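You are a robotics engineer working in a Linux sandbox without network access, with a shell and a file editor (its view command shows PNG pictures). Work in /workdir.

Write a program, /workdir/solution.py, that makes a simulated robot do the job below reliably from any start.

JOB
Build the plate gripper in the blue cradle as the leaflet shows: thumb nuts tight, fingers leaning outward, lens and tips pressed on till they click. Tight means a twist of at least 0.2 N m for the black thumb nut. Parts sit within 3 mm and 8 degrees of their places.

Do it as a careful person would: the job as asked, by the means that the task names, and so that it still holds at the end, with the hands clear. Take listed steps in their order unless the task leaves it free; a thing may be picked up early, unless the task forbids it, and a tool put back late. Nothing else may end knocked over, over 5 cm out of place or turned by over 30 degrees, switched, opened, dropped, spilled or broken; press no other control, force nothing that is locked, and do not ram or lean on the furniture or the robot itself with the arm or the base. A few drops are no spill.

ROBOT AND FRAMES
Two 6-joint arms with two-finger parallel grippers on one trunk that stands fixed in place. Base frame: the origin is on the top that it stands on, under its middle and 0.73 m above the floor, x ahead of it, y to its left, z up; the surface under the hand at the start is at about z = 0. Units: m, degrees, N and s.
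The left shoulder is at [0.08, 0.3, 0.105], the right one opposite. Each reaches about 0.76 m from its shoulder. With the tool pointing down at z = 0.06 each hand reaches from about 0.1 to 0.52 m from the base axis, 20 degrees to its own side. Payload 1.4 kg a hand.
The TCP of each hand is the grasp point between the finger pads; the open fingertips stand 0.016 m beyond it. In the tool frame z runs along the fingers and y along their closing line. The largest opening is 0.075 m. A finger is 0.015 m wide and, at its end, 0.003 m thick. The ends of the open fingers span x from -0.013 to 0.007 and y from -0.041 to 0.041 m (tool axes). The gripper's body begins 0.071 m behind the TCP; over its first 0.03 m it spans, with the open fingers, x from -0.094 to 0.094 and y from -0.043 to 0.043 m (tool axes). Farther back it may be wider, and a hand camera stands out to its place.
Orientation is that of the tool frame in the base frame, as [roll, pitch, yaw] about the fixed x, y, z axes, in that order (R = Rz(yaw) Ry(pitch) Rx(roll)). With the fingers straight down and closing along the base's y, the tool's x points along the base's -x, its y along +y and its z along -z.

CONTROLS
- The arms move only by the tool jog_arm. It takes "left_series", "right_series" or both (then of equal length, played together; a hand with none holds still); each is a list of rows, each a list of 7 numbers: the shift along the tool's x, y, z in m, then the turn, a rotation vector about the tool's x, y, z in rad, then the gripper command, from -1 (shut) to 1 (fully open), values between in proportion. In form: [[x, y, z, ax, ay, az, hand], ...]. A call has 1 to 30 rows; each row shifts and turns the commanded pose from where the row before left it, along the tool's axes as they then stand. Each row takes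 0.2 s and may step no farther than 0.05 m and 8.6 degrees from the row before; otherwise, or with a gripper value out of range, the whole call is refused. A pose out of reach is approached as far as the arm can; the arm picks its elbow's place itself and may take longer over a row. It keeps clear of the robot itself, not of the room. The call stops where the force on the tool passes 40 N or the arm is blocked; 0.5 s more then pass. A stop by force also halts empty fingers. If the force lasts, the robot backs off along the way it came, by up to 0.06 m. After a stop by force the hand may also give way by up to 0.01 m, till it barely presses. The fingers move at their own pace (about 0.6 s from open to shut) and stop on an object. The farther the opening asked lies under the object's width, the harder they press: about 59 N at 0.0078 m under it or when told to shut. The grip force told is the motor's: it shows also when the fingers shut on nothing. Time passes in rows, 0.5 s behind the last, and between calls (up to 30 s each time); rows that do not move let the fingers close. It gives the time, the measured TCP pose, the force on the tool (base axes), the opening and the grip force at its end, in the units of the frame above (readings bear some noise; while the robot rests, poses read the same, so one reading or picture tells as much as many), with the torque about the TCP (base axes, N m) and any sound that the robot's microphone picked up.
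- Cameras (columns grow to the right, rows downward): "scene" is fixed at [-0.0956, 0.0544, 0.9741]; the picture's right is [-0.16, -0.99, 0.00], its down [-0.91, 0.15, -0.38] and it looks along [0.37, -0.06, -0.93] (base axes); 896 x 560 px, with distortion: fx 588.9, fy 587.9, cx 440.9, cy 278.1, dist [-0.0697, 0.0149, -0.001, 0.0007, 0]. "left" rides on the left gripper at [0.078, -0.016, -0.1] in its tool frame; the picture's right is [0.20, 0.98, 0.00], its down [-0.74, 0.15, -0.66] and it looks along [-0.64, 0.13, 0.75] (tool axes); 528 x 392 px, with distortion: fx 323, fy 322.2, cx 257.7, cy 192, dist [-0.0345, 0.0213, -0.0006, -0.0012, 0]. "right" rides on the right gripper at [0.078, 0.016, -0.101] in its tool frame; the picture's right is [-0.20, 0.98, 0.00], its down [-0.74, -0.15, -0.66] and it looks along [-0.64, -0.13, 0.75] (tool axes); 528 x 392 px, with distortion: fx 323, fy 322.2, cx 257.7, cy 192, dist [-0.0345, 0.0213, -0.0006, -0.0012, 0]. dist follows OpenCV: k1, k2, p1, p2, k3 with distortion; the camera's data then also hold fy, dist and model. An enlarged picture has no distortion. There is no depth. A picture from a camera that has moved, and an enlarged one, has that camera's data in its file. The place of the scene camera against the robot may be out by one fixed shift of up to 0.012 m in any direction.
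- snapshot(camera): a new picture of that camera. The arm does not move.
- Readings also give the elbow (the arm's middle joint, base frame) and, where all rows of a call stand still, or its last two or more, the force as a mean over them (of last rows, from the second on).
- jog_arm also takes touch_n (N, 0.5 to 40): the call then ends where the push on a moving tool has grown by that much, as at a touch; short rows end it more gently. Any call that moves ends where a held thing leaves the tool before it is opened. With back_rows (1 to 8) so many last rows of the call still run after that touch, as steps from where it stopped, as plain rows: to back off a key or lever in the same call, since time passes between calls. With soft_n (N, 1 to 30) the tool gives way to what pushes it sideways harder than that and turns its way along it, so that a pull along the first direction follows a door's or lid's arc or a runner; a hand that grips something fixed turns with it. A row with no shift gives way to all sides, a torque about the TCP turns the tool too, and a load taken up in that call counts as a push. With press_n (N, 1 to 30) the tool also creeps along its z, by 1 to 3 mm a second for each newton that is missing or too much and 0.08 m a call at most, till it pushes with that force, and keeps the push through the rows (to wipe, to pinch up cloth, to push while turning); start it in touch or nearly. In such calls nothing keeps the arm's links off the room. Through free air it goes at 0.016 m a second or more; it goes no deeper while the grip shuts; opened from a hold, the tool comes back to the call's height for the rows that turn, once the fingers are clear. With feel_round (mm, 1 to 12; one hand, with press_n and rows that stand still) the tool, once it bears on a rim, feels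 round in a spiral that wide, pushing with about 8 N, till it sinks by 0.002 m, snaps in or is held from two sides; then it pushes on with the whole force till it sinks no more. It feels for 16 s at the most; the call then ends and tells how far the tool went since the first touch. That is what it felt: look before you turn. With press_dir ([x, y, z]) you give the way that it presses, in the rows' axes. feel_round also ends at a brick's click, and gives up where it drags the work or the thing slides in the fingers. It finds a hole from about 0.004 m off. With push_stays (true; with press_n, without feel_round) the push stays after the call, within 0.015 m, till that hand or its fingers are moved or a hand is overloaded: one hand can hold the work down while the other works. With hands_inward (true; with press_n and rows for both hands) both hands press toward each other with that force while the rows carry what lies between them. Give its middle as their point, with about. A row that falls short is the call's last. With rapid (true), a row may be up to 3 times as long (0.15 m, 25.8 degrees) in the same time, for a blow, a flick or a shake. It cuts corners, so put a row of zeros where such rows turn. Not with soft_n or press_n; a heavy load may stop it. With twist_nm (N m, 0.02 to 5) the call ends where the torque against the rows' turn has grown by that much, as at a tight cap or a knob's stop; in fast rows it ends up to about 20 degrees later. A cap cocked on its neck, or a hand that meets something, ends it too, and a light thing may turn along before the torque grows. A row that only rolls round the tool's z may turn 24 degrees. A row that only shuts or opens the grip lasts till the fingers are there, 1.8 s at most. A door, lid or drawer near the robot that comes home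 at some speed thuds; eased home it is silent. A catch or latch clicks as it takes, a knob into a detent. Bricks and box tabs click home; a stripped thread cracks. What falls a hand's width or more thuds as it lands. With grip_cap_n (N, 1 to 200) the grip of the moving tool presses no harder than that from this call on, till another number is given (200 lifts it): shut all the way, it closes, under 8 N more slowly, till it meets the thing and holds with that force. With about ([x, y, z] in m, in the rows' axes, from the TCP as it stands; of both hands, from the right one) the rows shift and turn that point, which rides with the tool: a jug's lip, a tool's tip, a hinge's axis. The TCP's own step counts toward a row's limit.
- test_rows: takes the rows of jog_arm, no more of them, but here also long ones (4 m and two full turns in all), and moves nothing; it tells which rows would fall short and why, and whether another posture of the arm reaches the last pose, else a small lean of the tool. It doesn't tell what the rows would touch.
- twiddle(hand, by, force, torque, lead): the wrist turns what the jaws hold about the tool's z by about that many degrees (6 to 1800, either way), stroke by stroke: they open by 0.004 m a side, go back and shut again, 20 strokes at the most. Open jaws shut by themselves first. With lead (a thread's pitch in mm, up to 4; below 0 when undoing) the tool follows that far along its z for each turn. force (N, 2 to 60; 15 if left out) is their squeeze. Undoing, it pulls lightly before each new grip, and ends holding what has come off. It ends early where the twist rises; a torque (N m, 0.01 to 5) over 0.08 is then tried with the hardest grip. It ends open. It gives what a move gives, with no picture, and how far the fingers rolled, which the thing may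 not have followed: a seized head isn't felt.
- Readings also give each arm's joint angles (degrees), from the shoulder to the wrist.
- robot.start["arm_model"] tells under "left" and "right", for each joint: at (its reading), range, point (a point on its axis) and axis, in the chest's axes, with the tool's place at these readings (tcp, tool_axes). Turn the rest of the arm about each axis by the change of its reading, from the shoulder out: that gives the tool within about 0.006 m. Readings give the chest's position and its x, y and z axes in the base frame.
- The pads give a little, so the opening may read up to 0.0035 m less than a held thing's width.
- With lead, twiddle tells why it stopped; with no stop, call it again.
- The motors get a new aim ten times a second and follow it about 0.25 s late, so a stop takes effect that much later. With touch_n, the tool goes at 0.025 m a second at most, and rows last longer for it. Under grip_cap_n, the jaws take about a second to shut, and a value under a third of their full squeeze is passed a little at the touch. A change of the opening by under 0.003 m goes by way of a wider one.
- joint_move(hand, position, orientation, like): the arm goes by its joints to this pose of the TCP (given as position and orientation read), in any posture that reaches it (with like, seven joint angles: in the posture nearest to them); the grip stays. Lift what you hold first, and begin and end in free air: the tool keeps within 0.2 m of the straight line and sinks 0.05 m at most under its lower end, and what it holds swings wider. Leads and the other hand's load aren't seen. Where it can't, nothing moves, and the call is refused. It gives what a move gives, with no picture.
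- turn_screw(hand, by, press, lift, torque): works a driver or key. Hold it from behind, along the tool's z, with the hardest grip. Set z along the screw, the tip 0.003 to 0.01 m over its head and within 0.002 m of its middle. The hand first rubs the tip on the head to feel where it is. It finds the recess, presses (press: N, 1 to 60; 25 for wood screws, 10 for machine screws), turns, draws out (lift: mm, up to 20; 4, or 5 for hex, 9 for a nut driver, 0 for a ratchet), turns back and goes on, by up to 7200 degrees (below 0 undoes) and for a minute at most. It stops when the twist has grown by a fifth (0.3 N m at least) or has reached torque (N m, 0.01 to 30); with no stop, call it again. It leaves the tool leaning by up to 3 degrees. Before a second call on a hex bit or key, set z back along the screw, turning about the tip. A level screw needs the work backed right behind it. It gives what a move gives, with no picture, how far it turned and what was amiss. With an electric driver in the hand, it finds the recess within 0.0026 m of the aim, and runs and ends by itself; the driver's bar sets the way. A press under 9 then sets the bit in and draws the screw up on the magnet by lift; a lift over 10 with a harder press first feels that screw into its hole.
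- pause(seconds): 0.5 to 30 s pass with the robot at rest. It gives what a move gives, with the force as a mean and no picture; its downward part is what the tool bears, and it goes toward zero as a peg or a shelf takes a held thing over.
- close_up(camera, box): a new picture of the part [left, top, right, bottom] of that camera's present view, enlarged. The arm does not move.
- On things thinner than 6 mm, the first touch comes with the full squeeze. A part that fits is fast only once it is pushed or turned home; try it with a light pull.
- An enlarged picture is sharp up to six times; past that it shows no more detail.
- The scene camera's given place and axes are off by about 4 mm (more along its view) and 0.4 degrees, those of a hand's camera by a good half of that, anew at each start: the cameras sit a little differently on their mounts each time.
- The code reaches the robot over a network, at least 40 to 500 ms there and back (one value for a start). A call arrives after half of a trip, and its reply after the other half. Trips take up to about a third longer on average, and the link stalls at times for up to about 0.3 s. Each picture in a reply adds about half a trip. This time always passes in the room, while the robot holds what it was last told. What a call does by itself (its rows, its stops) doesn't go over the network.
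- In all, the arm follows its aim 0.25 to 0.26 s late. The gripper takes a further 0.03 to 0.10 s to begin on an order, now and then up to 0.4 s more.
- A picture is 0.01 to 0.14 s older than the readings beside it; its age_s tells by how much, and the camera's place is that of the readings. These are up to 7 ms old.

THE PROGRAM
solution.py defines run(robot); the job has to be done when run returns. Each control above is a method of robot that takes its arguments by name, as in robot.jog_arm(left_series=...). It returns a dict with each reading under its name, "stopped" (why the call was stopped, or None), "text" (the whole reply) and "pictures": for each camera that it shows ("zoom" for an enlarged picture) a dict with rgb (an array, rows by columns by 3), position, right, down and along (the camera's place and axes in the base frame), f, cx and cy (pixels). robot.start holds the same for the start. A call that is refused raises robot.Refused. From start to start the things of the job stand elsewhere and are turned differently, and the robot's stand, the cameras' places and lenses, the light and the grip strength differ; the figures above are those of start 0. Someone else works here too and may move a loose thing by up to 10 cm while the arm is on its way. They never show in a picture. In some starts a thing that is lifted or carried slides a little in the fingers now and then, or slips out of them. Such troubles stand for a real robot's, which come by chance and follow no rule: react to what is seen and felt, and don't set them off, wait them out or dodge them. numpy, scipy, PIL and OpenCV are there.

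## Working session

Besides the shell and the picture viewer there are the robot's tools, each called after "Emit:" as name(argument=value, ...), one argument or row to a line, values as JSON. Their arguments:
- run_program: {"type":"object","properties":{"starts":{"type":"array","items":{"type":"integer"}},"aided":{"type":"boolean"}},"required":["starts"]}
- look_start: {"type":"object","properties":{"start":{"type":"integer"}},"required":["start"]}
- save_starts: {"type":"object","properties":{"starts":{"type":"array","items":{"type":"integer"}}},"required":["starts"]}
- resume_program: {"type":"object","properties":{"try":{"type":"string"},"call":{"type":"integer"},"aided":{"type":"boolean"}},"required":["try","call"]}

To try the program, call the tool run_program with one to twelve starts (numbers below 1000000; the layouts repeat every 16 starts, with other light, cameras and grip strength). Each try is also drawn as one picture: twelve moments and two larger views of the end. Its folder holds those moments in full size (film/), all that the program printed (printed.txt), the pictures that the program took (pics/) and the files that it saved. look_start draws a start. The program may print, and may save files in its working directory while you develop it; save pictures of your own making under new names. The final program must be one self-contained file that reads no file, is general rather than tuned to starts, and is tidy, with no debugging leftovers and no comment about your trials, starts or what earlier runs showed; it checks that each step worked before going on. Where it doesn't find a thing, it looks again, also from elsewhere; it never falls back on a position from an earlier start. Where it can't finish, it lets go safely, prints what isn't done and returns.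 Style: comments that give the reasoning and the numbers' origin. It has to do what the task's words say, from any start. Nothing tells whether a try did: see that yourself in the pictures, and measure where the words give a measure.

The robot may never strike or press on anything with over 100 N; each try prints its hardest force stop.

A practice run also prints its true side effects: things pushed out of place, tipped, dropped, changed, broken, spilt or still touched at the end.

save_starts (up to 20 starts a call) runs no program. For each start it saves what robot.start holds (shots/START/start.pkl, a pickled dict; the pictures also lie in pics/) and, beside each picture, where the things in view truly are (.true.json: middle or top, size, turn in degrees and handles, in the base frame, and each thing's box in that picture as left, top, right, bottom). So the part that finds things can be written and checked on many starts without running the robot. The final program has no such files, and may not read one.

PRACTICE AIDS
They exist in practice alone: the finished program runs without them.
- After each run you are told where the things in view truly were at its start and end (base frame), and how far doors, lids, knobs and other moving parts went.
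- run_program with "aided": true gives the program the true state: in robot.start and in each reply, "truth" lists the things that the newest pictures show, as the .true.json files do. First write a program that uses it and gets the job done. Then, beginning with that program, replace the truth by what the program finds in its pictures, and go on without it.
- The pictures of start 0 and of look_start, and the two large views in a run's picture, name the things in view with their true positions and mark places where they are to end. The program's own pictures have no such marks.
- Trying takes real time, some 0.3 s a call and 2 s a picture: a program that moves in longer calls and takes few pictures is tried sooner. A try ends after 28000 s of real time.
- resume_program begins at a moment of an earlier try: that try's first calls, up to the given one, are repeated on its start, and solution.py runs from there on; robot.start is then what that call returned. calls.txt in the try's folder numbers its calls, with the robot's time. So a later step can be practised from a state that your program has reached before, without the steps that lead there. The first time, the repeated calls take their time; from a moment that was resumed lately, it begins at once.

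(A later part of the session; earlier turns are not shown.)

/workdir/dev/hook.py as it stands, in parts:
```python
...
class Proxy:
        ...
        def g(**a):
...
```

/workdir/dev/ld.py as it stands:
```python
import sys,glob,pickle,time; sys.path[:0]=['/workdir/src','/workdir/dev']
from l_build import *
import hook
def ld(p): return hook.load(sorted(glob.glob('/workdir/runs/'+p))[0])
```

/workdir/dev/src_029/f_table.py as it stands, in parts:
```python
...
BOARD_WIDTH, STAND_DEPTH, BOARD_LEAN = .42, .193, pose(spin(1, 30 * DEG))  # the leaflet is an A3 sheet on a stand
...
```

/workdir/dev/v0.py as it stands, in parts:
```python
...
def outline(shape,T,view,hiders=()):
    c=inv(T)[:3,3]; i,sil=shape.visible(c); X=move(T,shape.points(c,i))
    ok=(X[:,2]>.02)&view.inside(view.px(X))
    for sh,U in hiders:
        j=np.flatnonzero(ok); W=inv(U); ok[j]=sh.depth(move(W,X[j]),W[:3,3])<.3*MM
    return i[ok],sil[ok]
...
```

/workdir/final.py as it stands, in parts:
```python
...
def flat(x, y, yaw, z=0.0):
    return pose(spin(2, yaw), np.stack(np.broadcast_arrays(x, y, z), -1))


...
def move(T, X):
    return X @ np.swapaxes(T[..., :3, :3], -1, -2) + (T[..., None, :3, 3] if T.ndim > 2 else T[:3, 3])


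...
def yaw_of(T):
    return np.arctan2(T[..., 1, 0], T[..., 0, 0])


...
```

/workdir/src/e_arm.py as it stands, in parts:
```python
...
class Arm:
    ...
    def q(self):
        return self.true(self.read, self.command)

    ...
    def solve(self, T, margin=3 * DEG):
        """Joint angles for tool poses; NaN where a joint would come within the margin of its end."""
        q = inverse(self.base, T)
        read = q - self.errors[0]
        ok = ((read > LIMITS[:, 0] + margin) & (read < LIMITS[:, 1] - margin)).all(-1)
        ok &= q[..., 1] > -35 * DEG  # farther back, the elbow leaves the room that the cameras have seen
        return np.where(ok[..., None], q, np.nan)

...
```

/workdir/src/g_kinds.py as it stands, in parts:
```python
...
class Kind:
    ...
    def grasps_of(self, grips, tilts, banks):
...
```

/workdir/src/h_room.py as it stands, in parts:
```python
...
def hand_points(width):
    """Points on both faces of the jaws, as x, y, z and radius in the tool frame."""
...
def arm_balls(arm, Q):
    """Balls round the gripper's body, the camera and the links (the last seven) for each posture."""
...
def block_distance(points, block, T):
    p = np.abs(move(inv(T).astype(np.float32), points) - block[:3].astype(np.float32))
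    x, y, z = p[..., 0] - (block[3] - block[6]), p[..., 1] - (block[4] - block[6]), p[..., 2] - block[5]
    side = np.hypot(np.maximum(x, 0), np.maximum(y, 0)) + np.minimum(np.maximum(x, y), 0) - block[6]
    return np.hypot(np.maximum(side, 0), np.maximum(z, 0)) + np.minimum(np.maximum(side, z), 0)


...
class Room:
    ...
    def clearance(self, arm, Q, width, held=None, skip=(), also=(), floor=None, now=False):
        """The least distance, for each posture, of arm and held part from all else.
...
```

```bash
cd /workdir/dev; python - <<'E'
import cv2,numpy as np
fs=['035_start13/ov/086_gone.jpg','035_start29/ov/101_gone.jpg','035_start45/ov/083_locate.jpg','035_start13/ov/088_lookat.jpg']
ims=[cv2.resize(cv2.imread('/workdir/runs/'+f),(792,588)) for f in fs]
cv2.imwrite('/workdir/pics/m0.png',np.vstack([np.hstack(ims[:2]),np.hstack(ims[2:])]))
E
cat /workdir/src/i_survey.py
```

```text
from h_room import *  # build: skip


# ----------------------------------------------------------------------------
# Getting to know the table: the cradle, the arms' errors, the leaflet, the parts
# ----------------------------------------------------------------------------

# Azimuths and the wrist's bend. The hand hides 36 degrees of a picture that is 78 wide; a second sweep,
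# if the first is not enough, looks in between and farther out.
SWEEPS = (((-105, -70, -35, 0, PARKED), 84), ((-88, -52, -18, 18, PARKED), 70))
FOUND = .42  # true fits score 0.5 to 0.8, fits on other things under 0.4
ON_TABLE = loose(15, 1.5, .7, 15)
TALLEST = max(kind.height for kind in KINDS.values())


def blobs(mask, least):
    """The connected patches of a mask, largest first."""
    n, label, stats, _ = cv2.connectedComponentsWithStats(mask.astype(np.uint8))
    return [label == i for i in 1 + np.argsort(-stats[1:, 4]) if stats[i, 4] >= least]


def middle_of(patch):
    return np.argwhere(patch).mean(0)[::-1]


def turned(kind, spot):
    """Upright poses at a spot, in steps of yaw that move the part's ends by some 7 mm."""
    step = 5 if kind.shape.radius > .06 else 15
    poses = flat(0, 0, np.arange(0, kind.period or 1, step) * DEG)
    return shifted(poses, spot * [1, 1, 0] - (poses[:, :3, :3] @ kind.shape.centre) * [1, 1, 0])


def coloured(view, kind, T, hiders=()):
    """The share of the part's pixels that have its colour."""
    masks = colours(view)
    inside = view.mask([(kind.shape, T)], -1) & masks["free"] & ~view.mask(hiders)
    return masks[kind.colour][inside].mean() if inside.any() else 0.0


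class Surveyor(Room):
    def __init__(self, robot):
        super().__init__([Arm(robot, hand) for hand in BASES])
        self.sightings, self.views = [], []
        self.bare = None  # for each cell of the grid, how many views have shown bare table there

    def travel(self, arm, goal, held=None, skip=()):
        if not arm.synced:
            arm.sync()
        if np.abs(goal - arm.q).max() > 1.5 * DEG:
            width = arm.width if held else max(arm.width, arm.aim)
            arm.follow(between(arm, arm.q, goal) if self.leaflet is None else self.route(arm, goal, width, held, skip))

    def park(self, arm):
        self.travel(arm, stance(arm, PARKED))

    def find_mount(self, arm):
        """Where the camera really sits on the hand, from its picture of the open fingers."""
        view = arm.look(move(arm.tool, hand_points(FULL_OPENING)[:60, :3]))
        view.place(arm.told_mount, [])
        shape = jaws(round(arm.width, 4))
        shift, _ = slide(view, shape, np.eye(4), 45)
        start = pose(p=view.camera[:3, :2] @ shift * .125 / view.f)  # the fingers are 0.125 m from the lens
        T, score, _ = fit([view], shape, start, loose(2.5, 2.5, .25, .25), (8, 5, 3, 2, 1.3, .9), anchor=np.eye(4))
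        if score > .33:  # half of the fingers' edges are black on black
            arm.mount = inv(T) @ arm.told_mount

    def sight_cradle(self, view):
        """Look for the blue cradle in a wide view, and measure it in a close-up."""
        for patch in blobs(colours(view)["blue"], 900)[:2]:
            spot = view.ground(middle_of(patch), .015)
            poses = flat(spot[0], spot[1], np.arange(0, 180, 5) * DEG)
            T, score, _ = search(view, CRADLE, poses, .07, loose(30, 20, 4, 10))
            if score > FOUND and Edges(view, CRADLE, T).seen > .5 and abs(T[2, 3]) < .05:
                return self.measure_cradle(view.arm, T, loose(5, 5, 1, 1))
        return False

    def measure_cradle(self, arm, guess, prior):
        view = arm.look(move(guess, CRADLE.corners))
        T, score, H = search(view, CRADLE, [guess], .025, prior)
        if score < FOUND:
            return False
        if self.cradle is None:
            self.cradle = flat(T[0, 3], T[1, 3], yaw_of(T))
        if abs(wrap(yaw_of(T) - yaw_of(self.cradle))) > np.pi / 2:
            T = T @ flat(0, 0, np.pi)
        self.learn(view, T, H)
        return True

    def learn(self, view, cradle, information):
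        self.sightings.append(Sighting(view, cradle, information))
        before, self.cradle = self.cradle, calibrate(self.arms, self.sightings, self.cradle)
        for part in self.parts:
            if part.seat:
                part.T = self.cradle @ inv(before) @ part.T

    def map_table(self):
        """Find the leaflet's stand and the table's edges, which the arms must keep clear of."""
        table, pale = (ground_map([view.renew() for view in self.views], colour) for colour in ("table", "pale"))
        leaflet, match = find_leaflet(self.views, table, pale)
        if match < .5:
            return False
        self.leaflet, self.bare = leaflet, table
        bare = cv2.morphologyEx((table > pale / 2).astype(np.uint8), cv2.MORPH_OPEN, np.ones((4, 4)))
        cells = GRID[blobs(cv2.dilate(bare, np.ones((3, 3))), 1)[0]]
        cells = cells[move(inv(self.leaflet), cells)[:, 0] < STAND_DEPTH + .02]  # the leaflet stands by the wall
        self.outline = ConvexHull(cv2.approxPolyDP(
            cv2.convexHull(cells[:, :2].astype(np.float32)), CELL, True)[:, 0]).equations
        return True

    def calibrate_arm(self, arm, count=7):
        """See the cradle from postures that differ as much as possible."""
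        Q = self.viewpoints(arm, move(self.cradle, CRADLE.centre), (.2, .26, .33, .42), 0)
        chosen = [arm.q]
        for _ in range(count if len(Q) else 0):
            apart = np.linalg.norm((Q[:, None] - chosen) * [2, 1.5, 1, 1, 1.5, .5], axis=2).min(1)
            chosen.append(Q[apart.argmax()])
        for q in sorted(chosen[1:], key=lambda q: q[5]):
            try:
                self.travel(arm, q)
            except Trouble:
                continue
            self.measure_cradle(arm, self.cradle, loose(10, 10, 2, 2))
        self.park(arm)

    def sweep(self, arm, azimuths, wrist):
        """Look over the table. The fingers are first seen against it, at as many places as that takes."""
        for azimuth in (-20, -70, 10, -45):
            if arm.mount is arm.told_mount:
                arm.aim = FULL_OPENING
                self.travel(arm, stance(arm, azimuth))
                self.find_mount(arm)
        arm.aim = 0.0  # shut jaws hide less
        for azimuth in azimuths:
            self.travel(arm, stance(arm, azimuth, wrist))
            self.views.append(arm.look())
            self.sight_cradle(self.views[-1])

    def survey(self):
        for azimuths, wrist in SWEEPS:
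            for arm in self.arms:
                self.sweep(arm, azimuths, wrist)
            if self.cradle is not None and self.map_table():
                break
        else:
            raise Trouble("the %s is not to be seen" % ("blue cradle" if self.cradle is None else "leaflet's stand"))
        self.floor = TALLEST
        for arm in self.arms:
            self.calibrate_arm(arm)
        self.map_table()
        self.find_parts(self.views)

    def on_table(self, points):
        """Which points lie over the part of the table where things can stand."""
        u = move(inv(self.leaflet), points)
        ok = (points[..., :2] @ self.outline[:, :2].T + self.outline[:, 2]).max(-1) < -.01
        ok &= (u[..., 0] < -.004) | (np.abs(u[..., 1]) > BOARD_WIDTH / 2 + .004)
        for base in BASES.values():
            ok &= (np.abs(points - base)[..., :2] > BASE_PLATE).any(-1)
        return ok & (np.linalg.norm(points[..., :2] - POLE[0, :2], axis=-1) > .06)

    def strangers(self, view, colour):
        """Patches of a colour on the table that no known thing accounts for: (size in m, pixel, whole)."""
        masks = colours(view)
        ground = view.ground(np.dstack(np.meshgrid(*map(np.arange, view.rgb.shape[1::-1]))))
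        if "room" not in view.cache:
            covered = behind_trunk(view.eye, ground, .01) | view.mask([(BOARD, self.leaflet @ BOARD_LEAN)], 5)
            view.cache["room"] = self.on_table(ground) & (np.linalg.norm(ground - view.eye, axis=2) < .85) & ~covered
        mask = masks[colour] & view.cache["room"] & ~view.mask(self.solids(), 5 if colour == "plain" else 3)
        if colour == "plain":
            mask = cv2.morphologyEx(mask.astype(np.uint8), cv2.MORPH_CLOSE, np.ones((3, 3)))
        mask = cv2.morphologyEx(mask.astype(np.uint8), cv2.MORPH_OPEN, np.ones((5, 5) if colour == "plain" else (3, 3)))
        border = cv2.dilate(np.pad(~masks["free"][2:-2, 2:-2], 2, constant_values=True).astype(np.uint8), np.ones((5, 5)))
        found = []
        for patch in blobs(mask, 25)[:12]:
            u = middle_of(patch)
            scale = np.linalg.norm(view.ground(u) - view.eye) / view.f
            found.append((np.sqrt(patch.sum()) * scale, u, not border[patch].any()))
        return found

    def identify(self, view, kinds, pixel, reach):
        """The kind that fits best at a pixel: (score, part)."""
        best = (0.0, None)
        for kind in kinds:
            poses = turned(kind, view.ground(pixel, kind.shape.centre[2]))
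            T, score, _ = search(view, kind.shape, poses, reach * kind.shape.radius + .004, ON_TABLE)
            if coloured(view, kind, T) > .4 and Edges(view, kind.shape, T).seen > .45 and self.is_free(kind, T):
                best = max(best, (score, Part(kind, T, score)), key=lambda b: b[0])
        view.forget()
        return best

    def is_free(self, kind, T, skip=(), room=-.003):
        """Whether a part could stand there without sticking in another."""
        points = move(T, kind.shape.P[::4])
        return self.on_table(move(T, kind.shape.centre)) and all(
            block_distance(points, block, U).min() > room for blocks, U in self.blocks(skip) for block in blocks
            if np.linalg.norm(U[:2, 3] - T[:2, 3]) < .25)

    def missing(self, name):
        return NEEDED[name] - sum(p.kind.name == name for p in self.parts)

    def find_parts(self, views):
        """Add the parts that the views show and that are not known yet; the easiest to tell come first."""
        groups = (["slider"], ["disc"], ["lens"], ["tip"], ["housing", "cover"], ["motor"], ["nut"], ["finger"])
        for names in groups:
            tried = set()
            while any(self.missing(name) > 0 for name in names):
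                kinds = [KINDS[name] for name in names if self.missing(name) > 0]
                low, high = KINDS[names[0]].patch
                candidates = [(not whole, np.linalg.norm(view.ground(u) - view.eye), i, tuple(u.round()))
                              for i, view in enumerate(views) for size, u, whole in self.strangers(view, kinds[0].colour)
                              if low < size / MM < high]
                results = []
                for cut, _, i, u in sorted(c for c in candidates if c[2:] not in tried):
                    results.append(self.identify(views[i], kinds, np.array(u), .9 if cut else .6))
                    if results[-1][0] < FOUND:
                        tried.add((i, u))
                    elif results[-1][0] > FOUND + .13 and not cut:
                        break
                score, part = max(results + [(0, None)], key=lambda r: r[0])
                if score < FOUND:
                    break
                self.parts.append(part)
```

View /workdir/pics/m0.png

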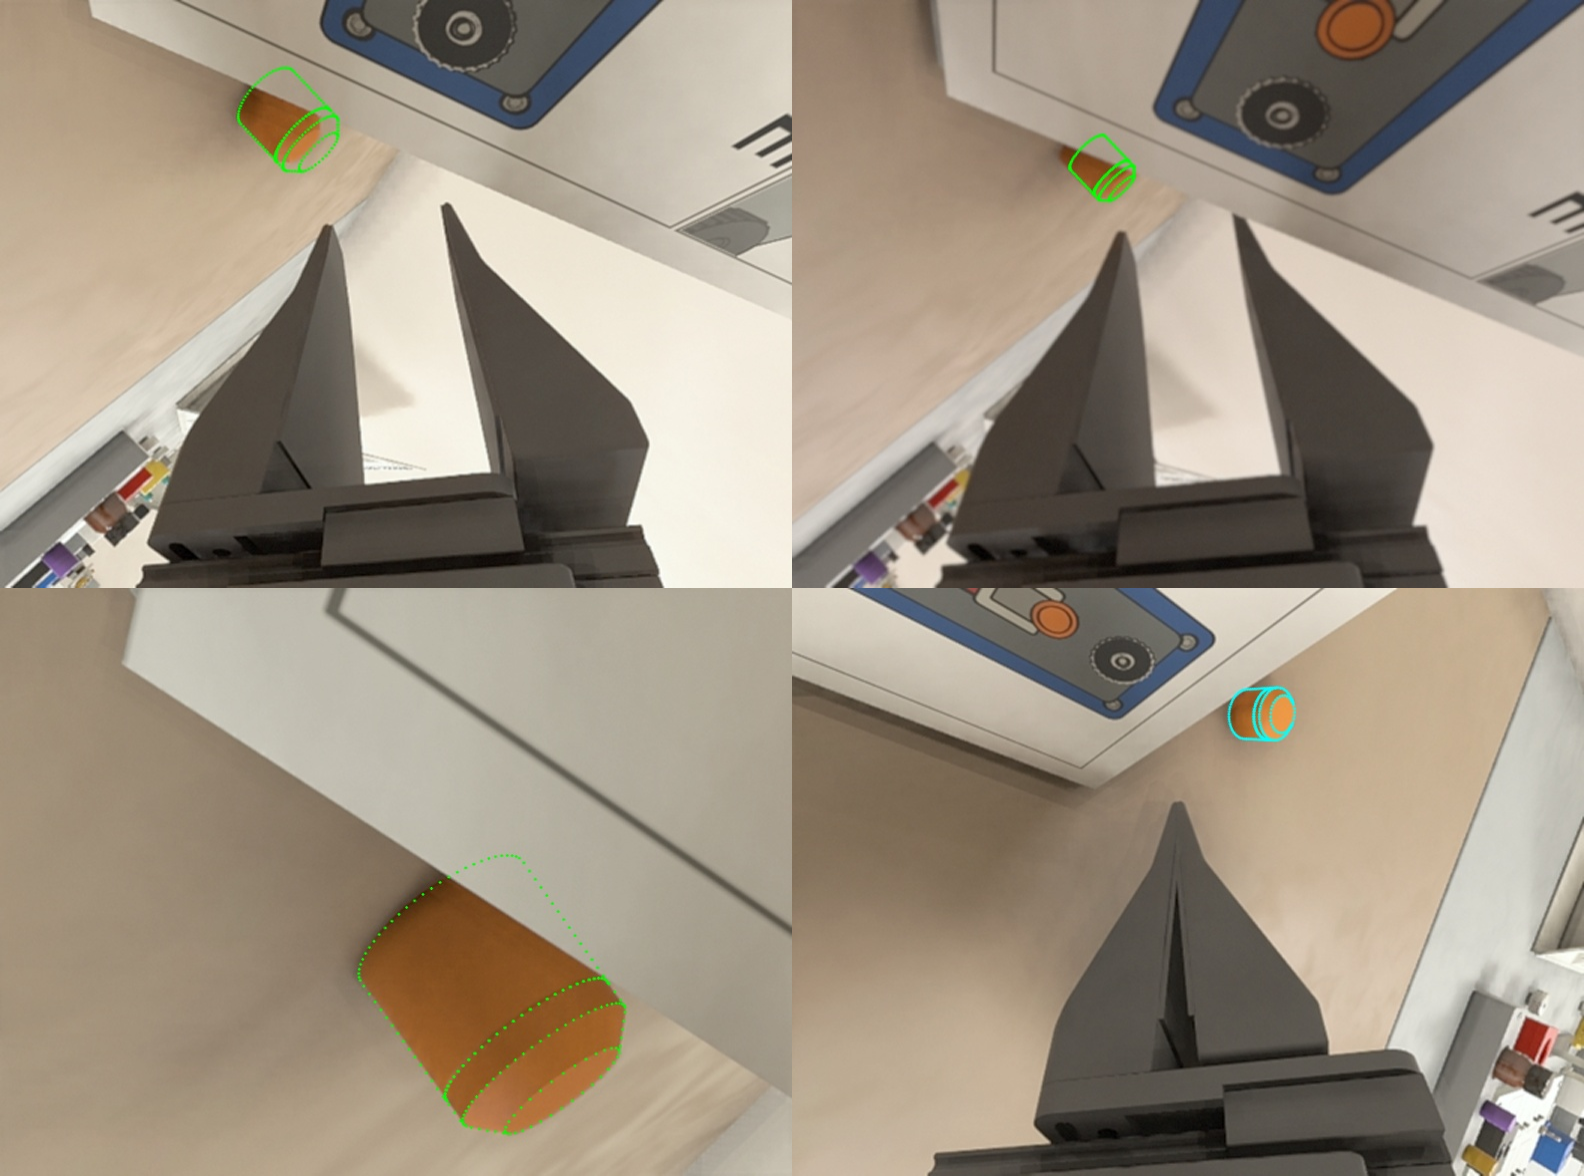

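```bash
cd /workdir; cat src/f_table.py | sed -n 1,45p; cat > dev/q13d.py <<'E'
from ld import *
import h_room
d=sys.argv[1]
job=ld(d+'/s*survey*')
far=lambda p:min(np.linalg.norm(p.T[:3,3]-a.base) for a in job.arms)
part=max(job.parts,key=far); arm=job.arms[1]; print(arm.base*1e3,part.T[:3,3]*1e3,job.leaflet[:2,3]*1e3,yaw_of(job.leaflet)/DEG, 'in leaflet frame',move(inv(job.leaflet),part.T[:3,3])*1e3)
T=flat(*part.T[:2,3],0.); k=part.kind
board=np.array([.1, 0, .11, .1, BOARD_WIDTH / 2, .2, 0])
for z in (10.5,):
  for tilt in (56,58,60,62,64,66,68):
    for bank in (-50,-40,-30,20,25,30,35,40,45,50):
        H=np.arange(-30,70,3); gs=k.grasps_of([(0,z,17,H,1,False)],[tilt],[bank])
        tools=T@np.array([g.G for g in gs]); Q=arm.solve(tools,4*DEG); ok=~np.isnan(Q).any(1)
        if not ok.any(): continue
        balls,radii,n=arm_balls(arm,Q[ok]); fine=move(tools[ok],hand_points(.031)[:,:3])
        cam=(balls[:,:-5,2]-radii[:-5]).min(1); jaw=fine[...,2].min(1)
        X=np.concatenate([fine,balls[:,:-5]],1); r=np.r_[np.zeros(fine.shape[1]),radii[:-5]]
        bd=(block_distance(X,board,job.leaflet@BOARD_LEAN)-r).min(1)
        c=job.clearance(arm,Q[ok],.031,skip=[part],floor=-1)
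        i=np.flatnonzero(bd>.004)
        if len(i) and cam[0]>-.004: print(tilt,bank,'cam %.1f jaw %.1f'%(cam[0]*1e3,jaw[0]*1e3),'H',H[ok][i][[0,-1]],'board',bd[i][[0,-1]]*1e3,'all',c[i].max()*1e3//1,'elbow',Q[ok][i,2][[0,-1]]/DEG, (Q[ok][i,2].max()/DEG).round())
E
cd dev; python q13d.py 035_start61; python q13d.py 035_start45 | head -1;python q13d.py 035_start29 | head -1;python q13d.py 035_start13 | head -1
```

```text
from e_arm import *  # build: skip


# ----------------------------------------------------------------------------
# Colours and the table. Colours are ratios of red to green and of green to
# blue, taken against the brown table, which cancels each camera's cast.
# ----------------------------------------------------------------------------

TABLE_TINT = np.array([.18, .22])
HUES = {"red": (-30, 22), "orange": (38, 67), "gold": (67, 100), "green": (125, 180), "blue": (-160, -110)}


def colours(view):
    """Masks of the view's pixels by colour; 'plain' is all that has no hue and is not bare table."""
    if "colours" not in view.cache:
        L = np.log(cv2.GaussianBlur(view.rgb, (0, 0), .9).astype(np.float32) + 10)
        tint, light = L[..., :2] - L[..., 1:], L.mean(2)
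        free = ~view.mask(view.hiders, 4)
        pixels = np.dstack(np.meshgrid(*map(np.arange, view.rgb.shape[1::-1])))
        near = np.linalg.norm(view.ground(pixels) - view.eye, axis=2) < .42
        brown = free & (np.linalg.norm(tint - TABLE_TINT, axis=2) < .17) & (tint.sum(2) > .15)
        sample = brown & near if (brown & near).sum() > 9000 else brown if brown.sum() > 9000 else free | True
        reddest = sample & (tint.sum(2) >= np.median(tint.sum(2)[sample]))  # the walls are paler
        a, b = np.moveaxis(tint - (np.median(tint[reddest], 0) if brown.sum() > 9000 else TABLE_TINT), 2, 0)
        light -= np.median(light[reddest])
        vivid, hue = np.hypot(a, b) > np.where(a + b < 0, .5, .3), np.arctan2(b, a) / DEG
        masks = {name: free & vivid & (hue > low) & (hue <= high) for name, (low, high) in HUES.items()}
        gx, gy = view.gradient(.7)
        edgy = (gx * gx + gy * gy).sum(2) > .06 ** 2
        masks["black"] = free & ~vivid & (light < -.65)
        masks["table"] = free & ~vivid & ~edgy & (a + b > -.15) & (light > -.65) & (light < .4)
        masks["pale"] = free & ~vivid & (a + b < -.15) & (light > -.1)
        masks["plain"] = free & ~masks["table"] & ~(cv2.dilate(vivid.astype(np.uint8), np.ones((7, 7))) > 0)
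        masks["free"] = free
        view.cache["colours"] = masks
        view.forget()
    return view.cache["colours"]


CELL = .005
GRID = np.dstack(np.meshgrid(np.arange(-.3, 1, CELL), np.arange(-.9, .8, CELL), [0.0], indexing="ij"))
BOARD_WIDTH, STAND_DEPTH, BOARD_LEAN = .42, .193, pose(spin(1, 30 * DEG))  # the leaflet is an A3 sheet on a stand
BOARD = Shape([box(.5, 1, 420, 4, 300)], 5)  # its white face


[  47.95 -296.03   -1.5 ] [ 753.54 -143.17   -1.62] [539.59   8.  ] 45.102092472243434 in leaflet frame [  43.93 -258.26   -1.62]
56 50 cam 33.7 jaw -0.2 H [3 9] board [4.59 8.2 ] all -2.0 elbow [26.33 19.04] 26.0
58 40 cam 19.2 jaw 1.1 H [ 9 12] board [4.83 5.69] all -1.0 elbow [26.66 22.72] 27.0
58 45 cam 24.2 jaw 0.3 H [ 6 15] board [4.24 9.52] all 0.0 elbow [31.94 20.18] 32.0
58 50 cam 29.5 jaw -0.5 H [ 6 15] board [ 6.33 12.09] all 0.0 elbow [34.77 24.85] 35.0
60 25 cam 1.4 jaw 4.0 H [18 18] board [4.22 4.22] all -2.0 elbow [20.13 20.13] 20.0
60 30 cam 5.4 jaw 2.9 H [18 18] board [5.28 5.28] all -1.0 elbow [22.11 22.11] 22.0
60 35 cam 9.8 jaw 1.8 H [15 18] board [4.74 6.84] all 0.0 elbow [29.16 24.18] 29.0
60 40 cam 14.6 jaw 0.9 H [ 9 18] board [4.02 8.78] all 0.0 elbow [36.07 26.29] 36.0
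60 45 cam 19.7 jaw 0.0 H [ 6 21] board [ 4.83 12.89] all 1.0 elbow [39.4  19.92] 39.0
60 50 cam 25.2 jaw -0.7 H [ 6 21] board [ 6.62 15.2 ] all 1.0 elbow [41.39 23.46] 41.0
62 -50 cam -3.4 jaw -1.0 H [48 48] board [5.58 5.58] all -1.0 elbow [29.06 29.06] 29.0
62 25 cam -3.4 jaw 3.9 H [18 24] board [4.39 8.59] all 2.0 elbow [32.92 22.62] 33.0
62 30 cam 0.7 jaw 2.7 H [18 24] board [ 5.35 10.01] all 1.0 elbow [33.57 22.63] 34.0
62 35 cam 5.2 jaw 1.7 H [15 24] board [ 4.61 11.38] all 1.0 elbow [37.37 23.19] 37.0
62 40 cam 10.1 jaw 0.7 H [12 24] board [ 4.74 13.04] all 1.0 elbow [40.74 24.21] 41.0
62 45 cam 15.3 jaw -0.2 H [ 6 24] board [ 4.82 14.97] all 1.0 elbow [44.92 25.57] 45.0
62 50 cam 20.8 jaw -1.0 H [ 6 24] board [ 6.42 17.15] all 1.0 elbow [46.49 27.15] 46.0
64 35 cam 0.5 jaw 1.5 H [15 27] board [ 4.56 12.83] all 2.0 elbow [43.16 27.13] 43.0
64 40 cam 5.5 jaw 0.5 H [12 27] board [ 4.42 14.61] all 2.0 elbow [45.87 27.27] 46.0
64 45 cam 10.8 jaw -0.4 H [ 9 27] board [ 5.12 16.57] all 2.0 elbow [48.39 27.76] 48.0
64 50 cam 16.4 jaw -1.2 H [ 6 27] board [ 4.71 18.69] all 2.0 elbow [50.69 28.57] 51.0
66 40 cam 0.9 jaw 0.3 H [12 30] board [ 4.19 16.14] all 3.0 elbow [50.07 28.25] 50.0
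66 45 cam 6.3 jaw -0.6 H [ 9 30] board [ 4.61 18.06] all 2.0 elbow [52.25 28.14] 52.0
66 50 cam 12.0 jaw -1.4 H [ 9 30] board [ 7.28 20.13] all 2.0 elbow [53.26 28.38] 53.0
68 40 cam -3.7 jaw 0.1 H [12 33] board [ 4.05 17.95] all 3.0 elbow [53.63 27.6 ] 54.0
68 45 cam 1.8 jaw -0.8 H [ 9 33] board [ 4.19 19.81] all 3.0 elbow [55.56 26.88] 56.0
68 50 cam 7.6 jaw -1.6 H [ 9 33] board [ 6.84 21.83] all 3.0 elbow [56.41 26.51] 56.0
[  47.54 -296.95   -3.66] [ 753.57 -141.08   -1.72] [529.47  12.49] 44.61313634409226 in leaflet frame [  51.67 -266.7    -1.72]
[  46.95 -294.92   -1.01] [ 755.01 -140.92   -1.05] [531.43   7.92] 44.362476837240685 in leaflet frame [  55.78 -262.74   -1.05]
[  48.07 -295.13   -1.34] [ 756.65 -144.13   -1.06] [536.3    8.82] 44.48078173571371 in leaflet frame [  50.05 -263.52   -1.06]
```

```bash
cd /workdir; cat > dev/q13e.py <<'E'
from ld import *
job=ld(sys.argv[1]+'/s*survey*')
far=lambda p:min(np.linalg.norm(p.T[:3,3]-a.base) for a in job.arms)
part=max(job.parts,key=far); arm=job.arms[1]
T=flat(*part.T[:2,3],0.); k=part.kind
g=k.grasps_of([(0,10.5,17,[21],1,False)],[64],[40])[0]
tool=T@g.G; q=arm.solve(tool); print(q/DEG)
print(job.clearance(arm,q,.031,skip=[part],floor=-1)*1e3, job.clearance(arm,q,.031,skip=job.parts,floor=-1)*1e3)
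balls,radii,n=arm_balls(arm,q[None]); fine=move(tool,hand_points(.031)[:,:3])
X=np.concatenate([fine,balls[0,:-5]]); r=np.r_[np.zeros(len(fine)),radii[:-5]]
print(job.outline); print('inside',(-(X[..., :2] @ job.outline[:, :2].T + job.outline[:, 2]).max(-1) - r).min()*1e3)
board=np.array([.1, 0, .11, .1, BOARD_WIDTH / 2, .2, 0])
d=block_distance(X,board,job.leaflet@BOARD_LEAN)-r; print(d.min(),d.argmin()-len(fine))
for p in job.parts: print(p.kind.name,min((block_distance(X,b,p.T)-r).min() for b in p.kind.blocks)*1e3//1,end='; ')
E
cd dev; python q13e.py 035_start61; python q13e.py 035_start45; sed -n 45,80p ../src/f_table.py; cat ../src/c_vision.py
```

```text
[  7.15  71.77  38.26   6.64 -12.43  33.83]
[1.9] [1.9]
[[-0.7   0.72 -0.36]
 [-0.    1.   -0.65]
 [-1.   -0.02 -0.3 ]
 [ 0.71 -0.7  -0.84]
 [-0.   -1.   -0.7 ]
 [ 1.   -0.   -0.86]
 [ 0.87  0.49 -0.6 ]
 [ 0.71  0.71 -0.6 ]
 [ 0.77  0.64 -0.6 ]
 [-0.49 -0.87 -0.38]
 [-0.7  -0.72 -0.23]]
inside 0.6629162958478041
0.010915192055790942 -91
slider 81.0; slider 196.0; lens 74.0; tip 39.0; housing 262.0; cover 174.0; motor 96.0; nut 445.0; nut 239.0; finger 56.0; finger 93.0; disc 123.0; tip 1.0; [  7.43  72.08  37.15   7.41 -12.17  33.96]
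[4.85] [4.85]
[[-0.7   0.71 -0.36]
 [-0.    1.   -0.66]
 [ 0.71  0.7  -0.59]
 [-1.   -0.   -0.3 ]
 [ 0.72 -0.7  -0.84]
 [-0.   -1.   -0.69]
 [ 1.   -0.   -0.86]
 [ 0.87  0.49 -0.6 ]
 [-0.49 -0.87 -0.38]
 [-0.69 -0.72 -0.23]]
inside 3.6160176352237894
0.012134395459230982 -47
slider 195.0; slider 80.0; disc 121.0; lens 72.0; tip 43.0; housing 257.0; cover 174.0; motor 93.0; nut 444.0; nut 236.0; finger 92.0; finger 59.0; tip 1.0; 
def ground_map(views, colour):
    """How many of the views show that colour where each cell of the table's plane lies."""
    count = np.zeros(GRID.shape[:2], np.float32)
    for view in views:
        mask = colours(view)[colour].astype(np.uint8)
        if colour == "table":  # only the large piece in the foreground, not a like patch of wall behind an edge
            n, label, stats, _ = cv2.connectedComponentsWithStats(cv2.erode(mask, np.ones((3, 3))), connectivity=4)
            mask = (label > 0) & (stats[:, 4] > 150)[label]
        seen = cv2.remap(mask.astype(np.uint8), view.px(GRID).astype(np.float32), None, cv2.INTER_NEAREST)
        count += seen * (np.linalg.norm(GRID - view.eye, axis=2) < .85)
    return count


def find_leaflet(views, table, pale):
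    """Pose of the middle of the leaflet's lower edge (x leads into it), and how well it matched.

    Its stand leaves a gap of its own size in the bare table: pale at the front, with table before and beside it.
    """
    bare, paper = (table > pale / 2).astype(np.float32), (pale > table).astype(np.float32)
    x, y = np.meshgrid(*[np.arange(-54, 55) * CELL] * 2, indexing="ij")

    def mean(cells, area):
        return cv2.filter2D(cells, -1, (area / area.sum()).astype(np.float32), borderType=cv2.BORDER_CONSTANT)

    best = (-1, None)
    for yaw in np.arange(-80, 81, 2) * DEG:
        u, v = x * np.cos(yaw) + y * np.sin(yaw), np.abs(y * np.cos(yaw) - x * np.sin(yaw)) - BOARD_WIDTH / 2
        front, beside = (v < 0) & (u < 0) & (u > -.02), (v > 0) & (v < .03) & (u > 0) & (u < .06)
        score = (mean(bare, front) + mean(bare, beside) + mean(paper - bare, (v < 0) & (u > 0) & (u < .02))) / 3
        score -= mean(bare, (v < 0) & (u > 0) & (u < .12))
        i = np.unravel_index(score.argmax(), score.shape)
        best = max(best, (score[i], flat(*GRID[i][:2], yaw)), key=lambda b: b[0])
    T = fit(views, BOARD, best[1] @ BOARD_LEAN, loose(8, .5, .3, 2), (8, 5, 3, 2, 1.5))[0] @ inv(BOARD_LEAN)
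    return level(T), best[0]
from b_shape import *  # build: skip


# ----------------------------------------------------------------------------
# Seeing: a shape is laid over a picture and moved till its edges lie on the
# picture's edges. Logarithms of the colours make that independent of the light.
# ----------------------------------------------------------------------------

OPPONENT = np.array([[.33, .8, -.45], [.34, -.8, -.45], [.33, 0, .9]], np.float32)


class View:
    """A picture without distortion, the camera's pose and the things that block its sight."""

    def __init__(self, picture, camera, hiders=()):
        self.rgb, self.f = picture["rgb"], picture["f"]
        self.c = np.array([picture["cx"], picture["cy"]], float)
        self.cache = {}
        self.place(camera, hiders)

    def place(self, camera, hiders):
        self.camera, self.hiders = camera, list(hiders)
        self.eye, self.to_camera = camera[:3, 3], inv(camera)

    def px(self, X):
        X = move(self.to_camera, X)
        return X[..., :2] / np.maximum(X[..., 2:], 1e-3) * self.f + self.c

    def ray(self, u):
        d = (np.asarray(u, float) - self.c) / self.f
        return np.concatenate([d, np.ones_like(d[..., :1])], -1) @ self.camera[:3, :3].T

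    def ground(self, u, z=0.0):
        d = self.ray(u)
        return self.eye + d * (z - self.eye[2]) / np.minimum(d[..., 2:], -1e-3)

    def shows(self, X, hiders=()):
        u = self.px(X)
        ok = ((u > 2) & (u < np.array(self.rgb.shape[1::-1]) - 3)).all(1)
        for shape, T in self.hiders + list(hiders):
            i, back = np.flatnonzero(ok), inv(T)
            ok[i] = ~shape.hides(move(back, X[i]), move(back, self.eye))
        return ok

    def mask(self, things, grow=0):
        """The pixels that the (shape, pose) pairs cover."""
        mask = np.zeros(self.rgb.shape[:2], np.uint8)
        for shape, T in things:
            for solid in shape.solids:
                X = move(T, solid)
                ahead = move(self.to_camera, X)[:, 2] > .005
                if ahead.sum() > 2:
                    u = np.round(self.px(X[ahead])).clip(-2e4, 2e4).astype(np.int32)
                    cv2.fillConvexPoly(mask, cv2.convexHull(u), 1)
        change = cv2.dilate if grow > 0 else cv2.erode
        return change(mask, np.ones((2 * abs(grow) + 1,) * 2, np.uint8)) > 0

    def gradient(self, blur):
        if blur not in self.cache:
            F = cv2.GaussianBlur(np.log(self.rgb.astype(np.float32) + 25) @ OPPONENT, (0, 0), blur)
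            k = np.sqrt(blur * blur + .6) * 2.5 / 8  # a sharp step then reads as its height
            self.cache[blur] = [cv2.Sobel(F, cv2.CV_32F, a, 1 - a, scale=k) for a in (1, 0)]
        return self.cache[blur]

    def forget(self):
        """Free the memory of all but the masks."""
        self.cache = {key: value for key, value in self.cache.items() if key in ("colours", "room")}

    def peaks(self, u, n, reach, blur):
        """Offsets and strengths (0 to 1) of the edges along the normals n through the pixels u."""
        k = np.arange(-reach - 1, reach + 2)
        where = (u[:, None] + k[None, :, None] * n[:, None]).astype(np.float32)
        gx, gy = (cv2.remap(g, where, None, cv2.INTER_LINEAR) for g in self.gradient(blur))
        nx, ny = n.astype(np.float32).T[:, :, None, None]
        across, along = ((gx * nx + gy * ny) ** 2).sum(2), ((gx * ny - gy * nx) ** 2).sum(2)
        g = np.sqrt(across)
        left, mid, right = g[:, :-2], g[:, 1:-1], g[:, 2:]
        top = (mid >= left) & (mid > right)
        offset = k[1:-1] + np.where(top, .5 * (left - right) / np.minimum(left - 2 * mid + right, -1e-9), 0)
        aligned = (across / (across + along + 1e-9))[:, 1:-1] ** 6
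        return offset, top * mid * mid / (mid * mid + .06 ** 2) * aligned  # 6 % contrast counts half

    def responses(self, step):
        """Blurred edge strength for eight directions, on a grid of so many pixels."""
        if ("responses", step) not in self.cache:
            gx, gy = self.gradient(1.3)
            xx, xy, yy = (gx * gx).sum(2), (gx * gy).sum(2), (gy * gy).sum(2)
            maps = []
            for a in np.arange(8) * np.pi / 8:
                p = (xx * np.cos(a) ** 2 + xy * np.sin(2 * a) + yy * np.sin(a) ** 2).astype(np.float32)
                p = cv2.dilate(p / (p + .08 ** 2) * (p / (xx + yy + 1e-9)) ** 3, np.ones((3, 3)))
                maps.append(cv2.GaussianBlur(p, (0, 0), .6 * step)[::step, ::step])
            self.cache["responses", step] = np.array(maps)
        return self.cache["responses", step]


class Edges:
    """The edge points of a shape that a view shows, and how they move with the shape."""

    def __init__(self, view, shape, T, hiders=()):
        eye = move(inv(T), view.eye)
        i, outline = shape.visible(eye)
        X = move(T, shape.points(eye, i))
        ok = view.shows(X, hiders)
        self.seen = shape.share[i[ok]].sum() / max(shape.share[i].sum(), 1e-9)
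        self.i, self.outline, self.X = i[ok], outline[ok], X[ok]
        Y = move(view.to_camera, self.X)
        D = shape.D[self.i] @ (view.to_camera @ T)[:3, :3].T
        t = D[:, :2] - Y[:, :2] / Y[:, 2:] * D[:, 2:]
        self.weight = np.minimum(np.linalg.norm(t, axis=1) * shape.share[self.i], 1.3)
        self.u, self.n = view.px(self.X), unit(t)[:, ::-1] * [-1, 1]
        g = np.c_[self.n, -(self.n * Y[:, :2]).sum(1) / Y[:, 2]] * view.f / Y[:, 2:]
        self.g = g @ view.camera[:3, :3].T  # pixels across the edge for each metre of shift

    def jacobian(self, origin):
        return np.c_[self.g, np.cross(self.X - origin, self.g)]


def loose(xy, z, tilt, yaw):
    """Information matrix of a pose that is known within so many mm and degrees."""
    return np.diag(1 / np.array([xy * MM, xy * MM, z * MM, tilt * DEG, tilt * DEG, yaw * DEG]) ** 2)


def fit(views, body, T, prior, widths=(5, 3, 2, 1.3, .9), hiders=(), anchor=None):
    """Pose, score (share of edges found, 0 to 1) and information matrix of the best fit.

    The body is a shape, or a list of shapes with their poses in it. Each edge
    point is drawn to the picture's edges within a width that shrinks from round
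    to round; the prior holds the pose near the anchor.
    """
    anchor = T if anchor is None else anchor
    members = body if isinstance(body, list) else [(body, np.eye(4))]
    for width in widths:
        origin, sets, placed = T[:3, 3], [], [(shape, T @ offset) for shape, offset in members]
        for view, member in itertools.product(views, placed):
            e = Edges(view, *member, list(hiders) + [m for m in placed if m is not member])
            if len(e.i):
                found = view.peaks(e.u, e.n, int(2.5 * width + 2), .7 if width < 2.5 else 1.3)
                sets.append((e.jacobian(origin), e.weight, *found))
        if sum(len(s[0]) for s in sets) < 8:
            return T, 0.0, np.zeros((6, 6))
        J, weight, offset, strength = map(np.concatenate, zip(*sets))
        away, x = gap(anchor, T), np.zeros(6)
        for _ in range(6):
            pull = strength * np.exp(-.5 * ((offset - (J @ x)[:, None]) / width) ** 2)
            total = pull.sum(1)
            w = total / (total + .15) * weight * .25 / width ** 2  # neighbours err alike: four count as one
            H = (J.T * w) @ J
            x = np.linalg.solve(H + prior, J.T @ (w * (pull * offset).sum(1) / (total + 1e-9)) - prior @ away)
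        T = nudge(T, origin, x)
    hit = (strength * np.exp(-.5 * (offset - (J @ x)[:, None]) ** 2)).max(1)
    return T, hit @ weight / weight.sum(), H


def slide(view, shape, T, reach, hiders=(), step=3):
    """Best shift of a shape across the picture within reach pixels: the shift and its score."""
    e = Edges(view, shape, T, hiders)
    if len(e.i) < 8:
        return np.zeros(2), 0.0
    maps, r = view.responses(step), int(reach // step) + 1
    padded = view.cache.get(("padded", step, r))
    if padded is None:
        padded = view.cache["padded", step, r] = np.pad(maps, ((0, 0), (r, r + 1), (r, r + 1)))
    windows = np.lib.stride_tricks.sliding_window_view(padded, (2 * r + 1,) * 2, (1, 2))
    direction = np.round(np.arctan2(e.n[:, 1], e.n[:, 0]) / np.pi * 8).astype(int) % 8
    x, y = np.round(e.u / step).astype(int).T
    weight = (e.weight * (1 + e.outline)).astype(np.float32)
    score = np.tensordot(weight / weight.sum(), windows[direction, y, x], 1)
    y, x = np.unravel_index(score.argmax(), score.shape)
    return step * np.array([x - r, y - r]), float(score.max())


def slid(view, shape, T, shift):
    """The pose moved level by that shift in the picture."""
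    centre = move(T, shape.centre)
    return shifted(T, view.ground(view.px(centre) + shift, centre[2]) - centre)


def span(view, shape, T):
    """The shape's size in the picture, in pixels."""
    return 2 * shape.radius * view.f / np.linalg.norm(move(T, shape.centre) - view.eye)


def search(view, shape, poses, reach, prior, hiders=(), keep=3):
    """The best fit that starts from any of the poses, shifted by up to reach metres."""
    size = span(view, shape, poses[0])
    step = int(np.clip(min(size, size * .045 / shape.radius) / 36, 2, 7))
    pixels = size * reach / (2 * shape.radius)
    trials = [(*slide(view, shape, T, pixels, hiders, step), T) for T in poses]
    trials.sort(key=lambda trial: -trial[1])
    widths = [w for w in (8, 5, 3, 2, 1.3, .9) if w < 1.7 * step]
    fits = [fit([view], shape, slid(view, shape, T, shift), prior, widths, hiders) for shift, _, T in trials[:keep]]
    return max(fits, key=lambda f: f[1])
```

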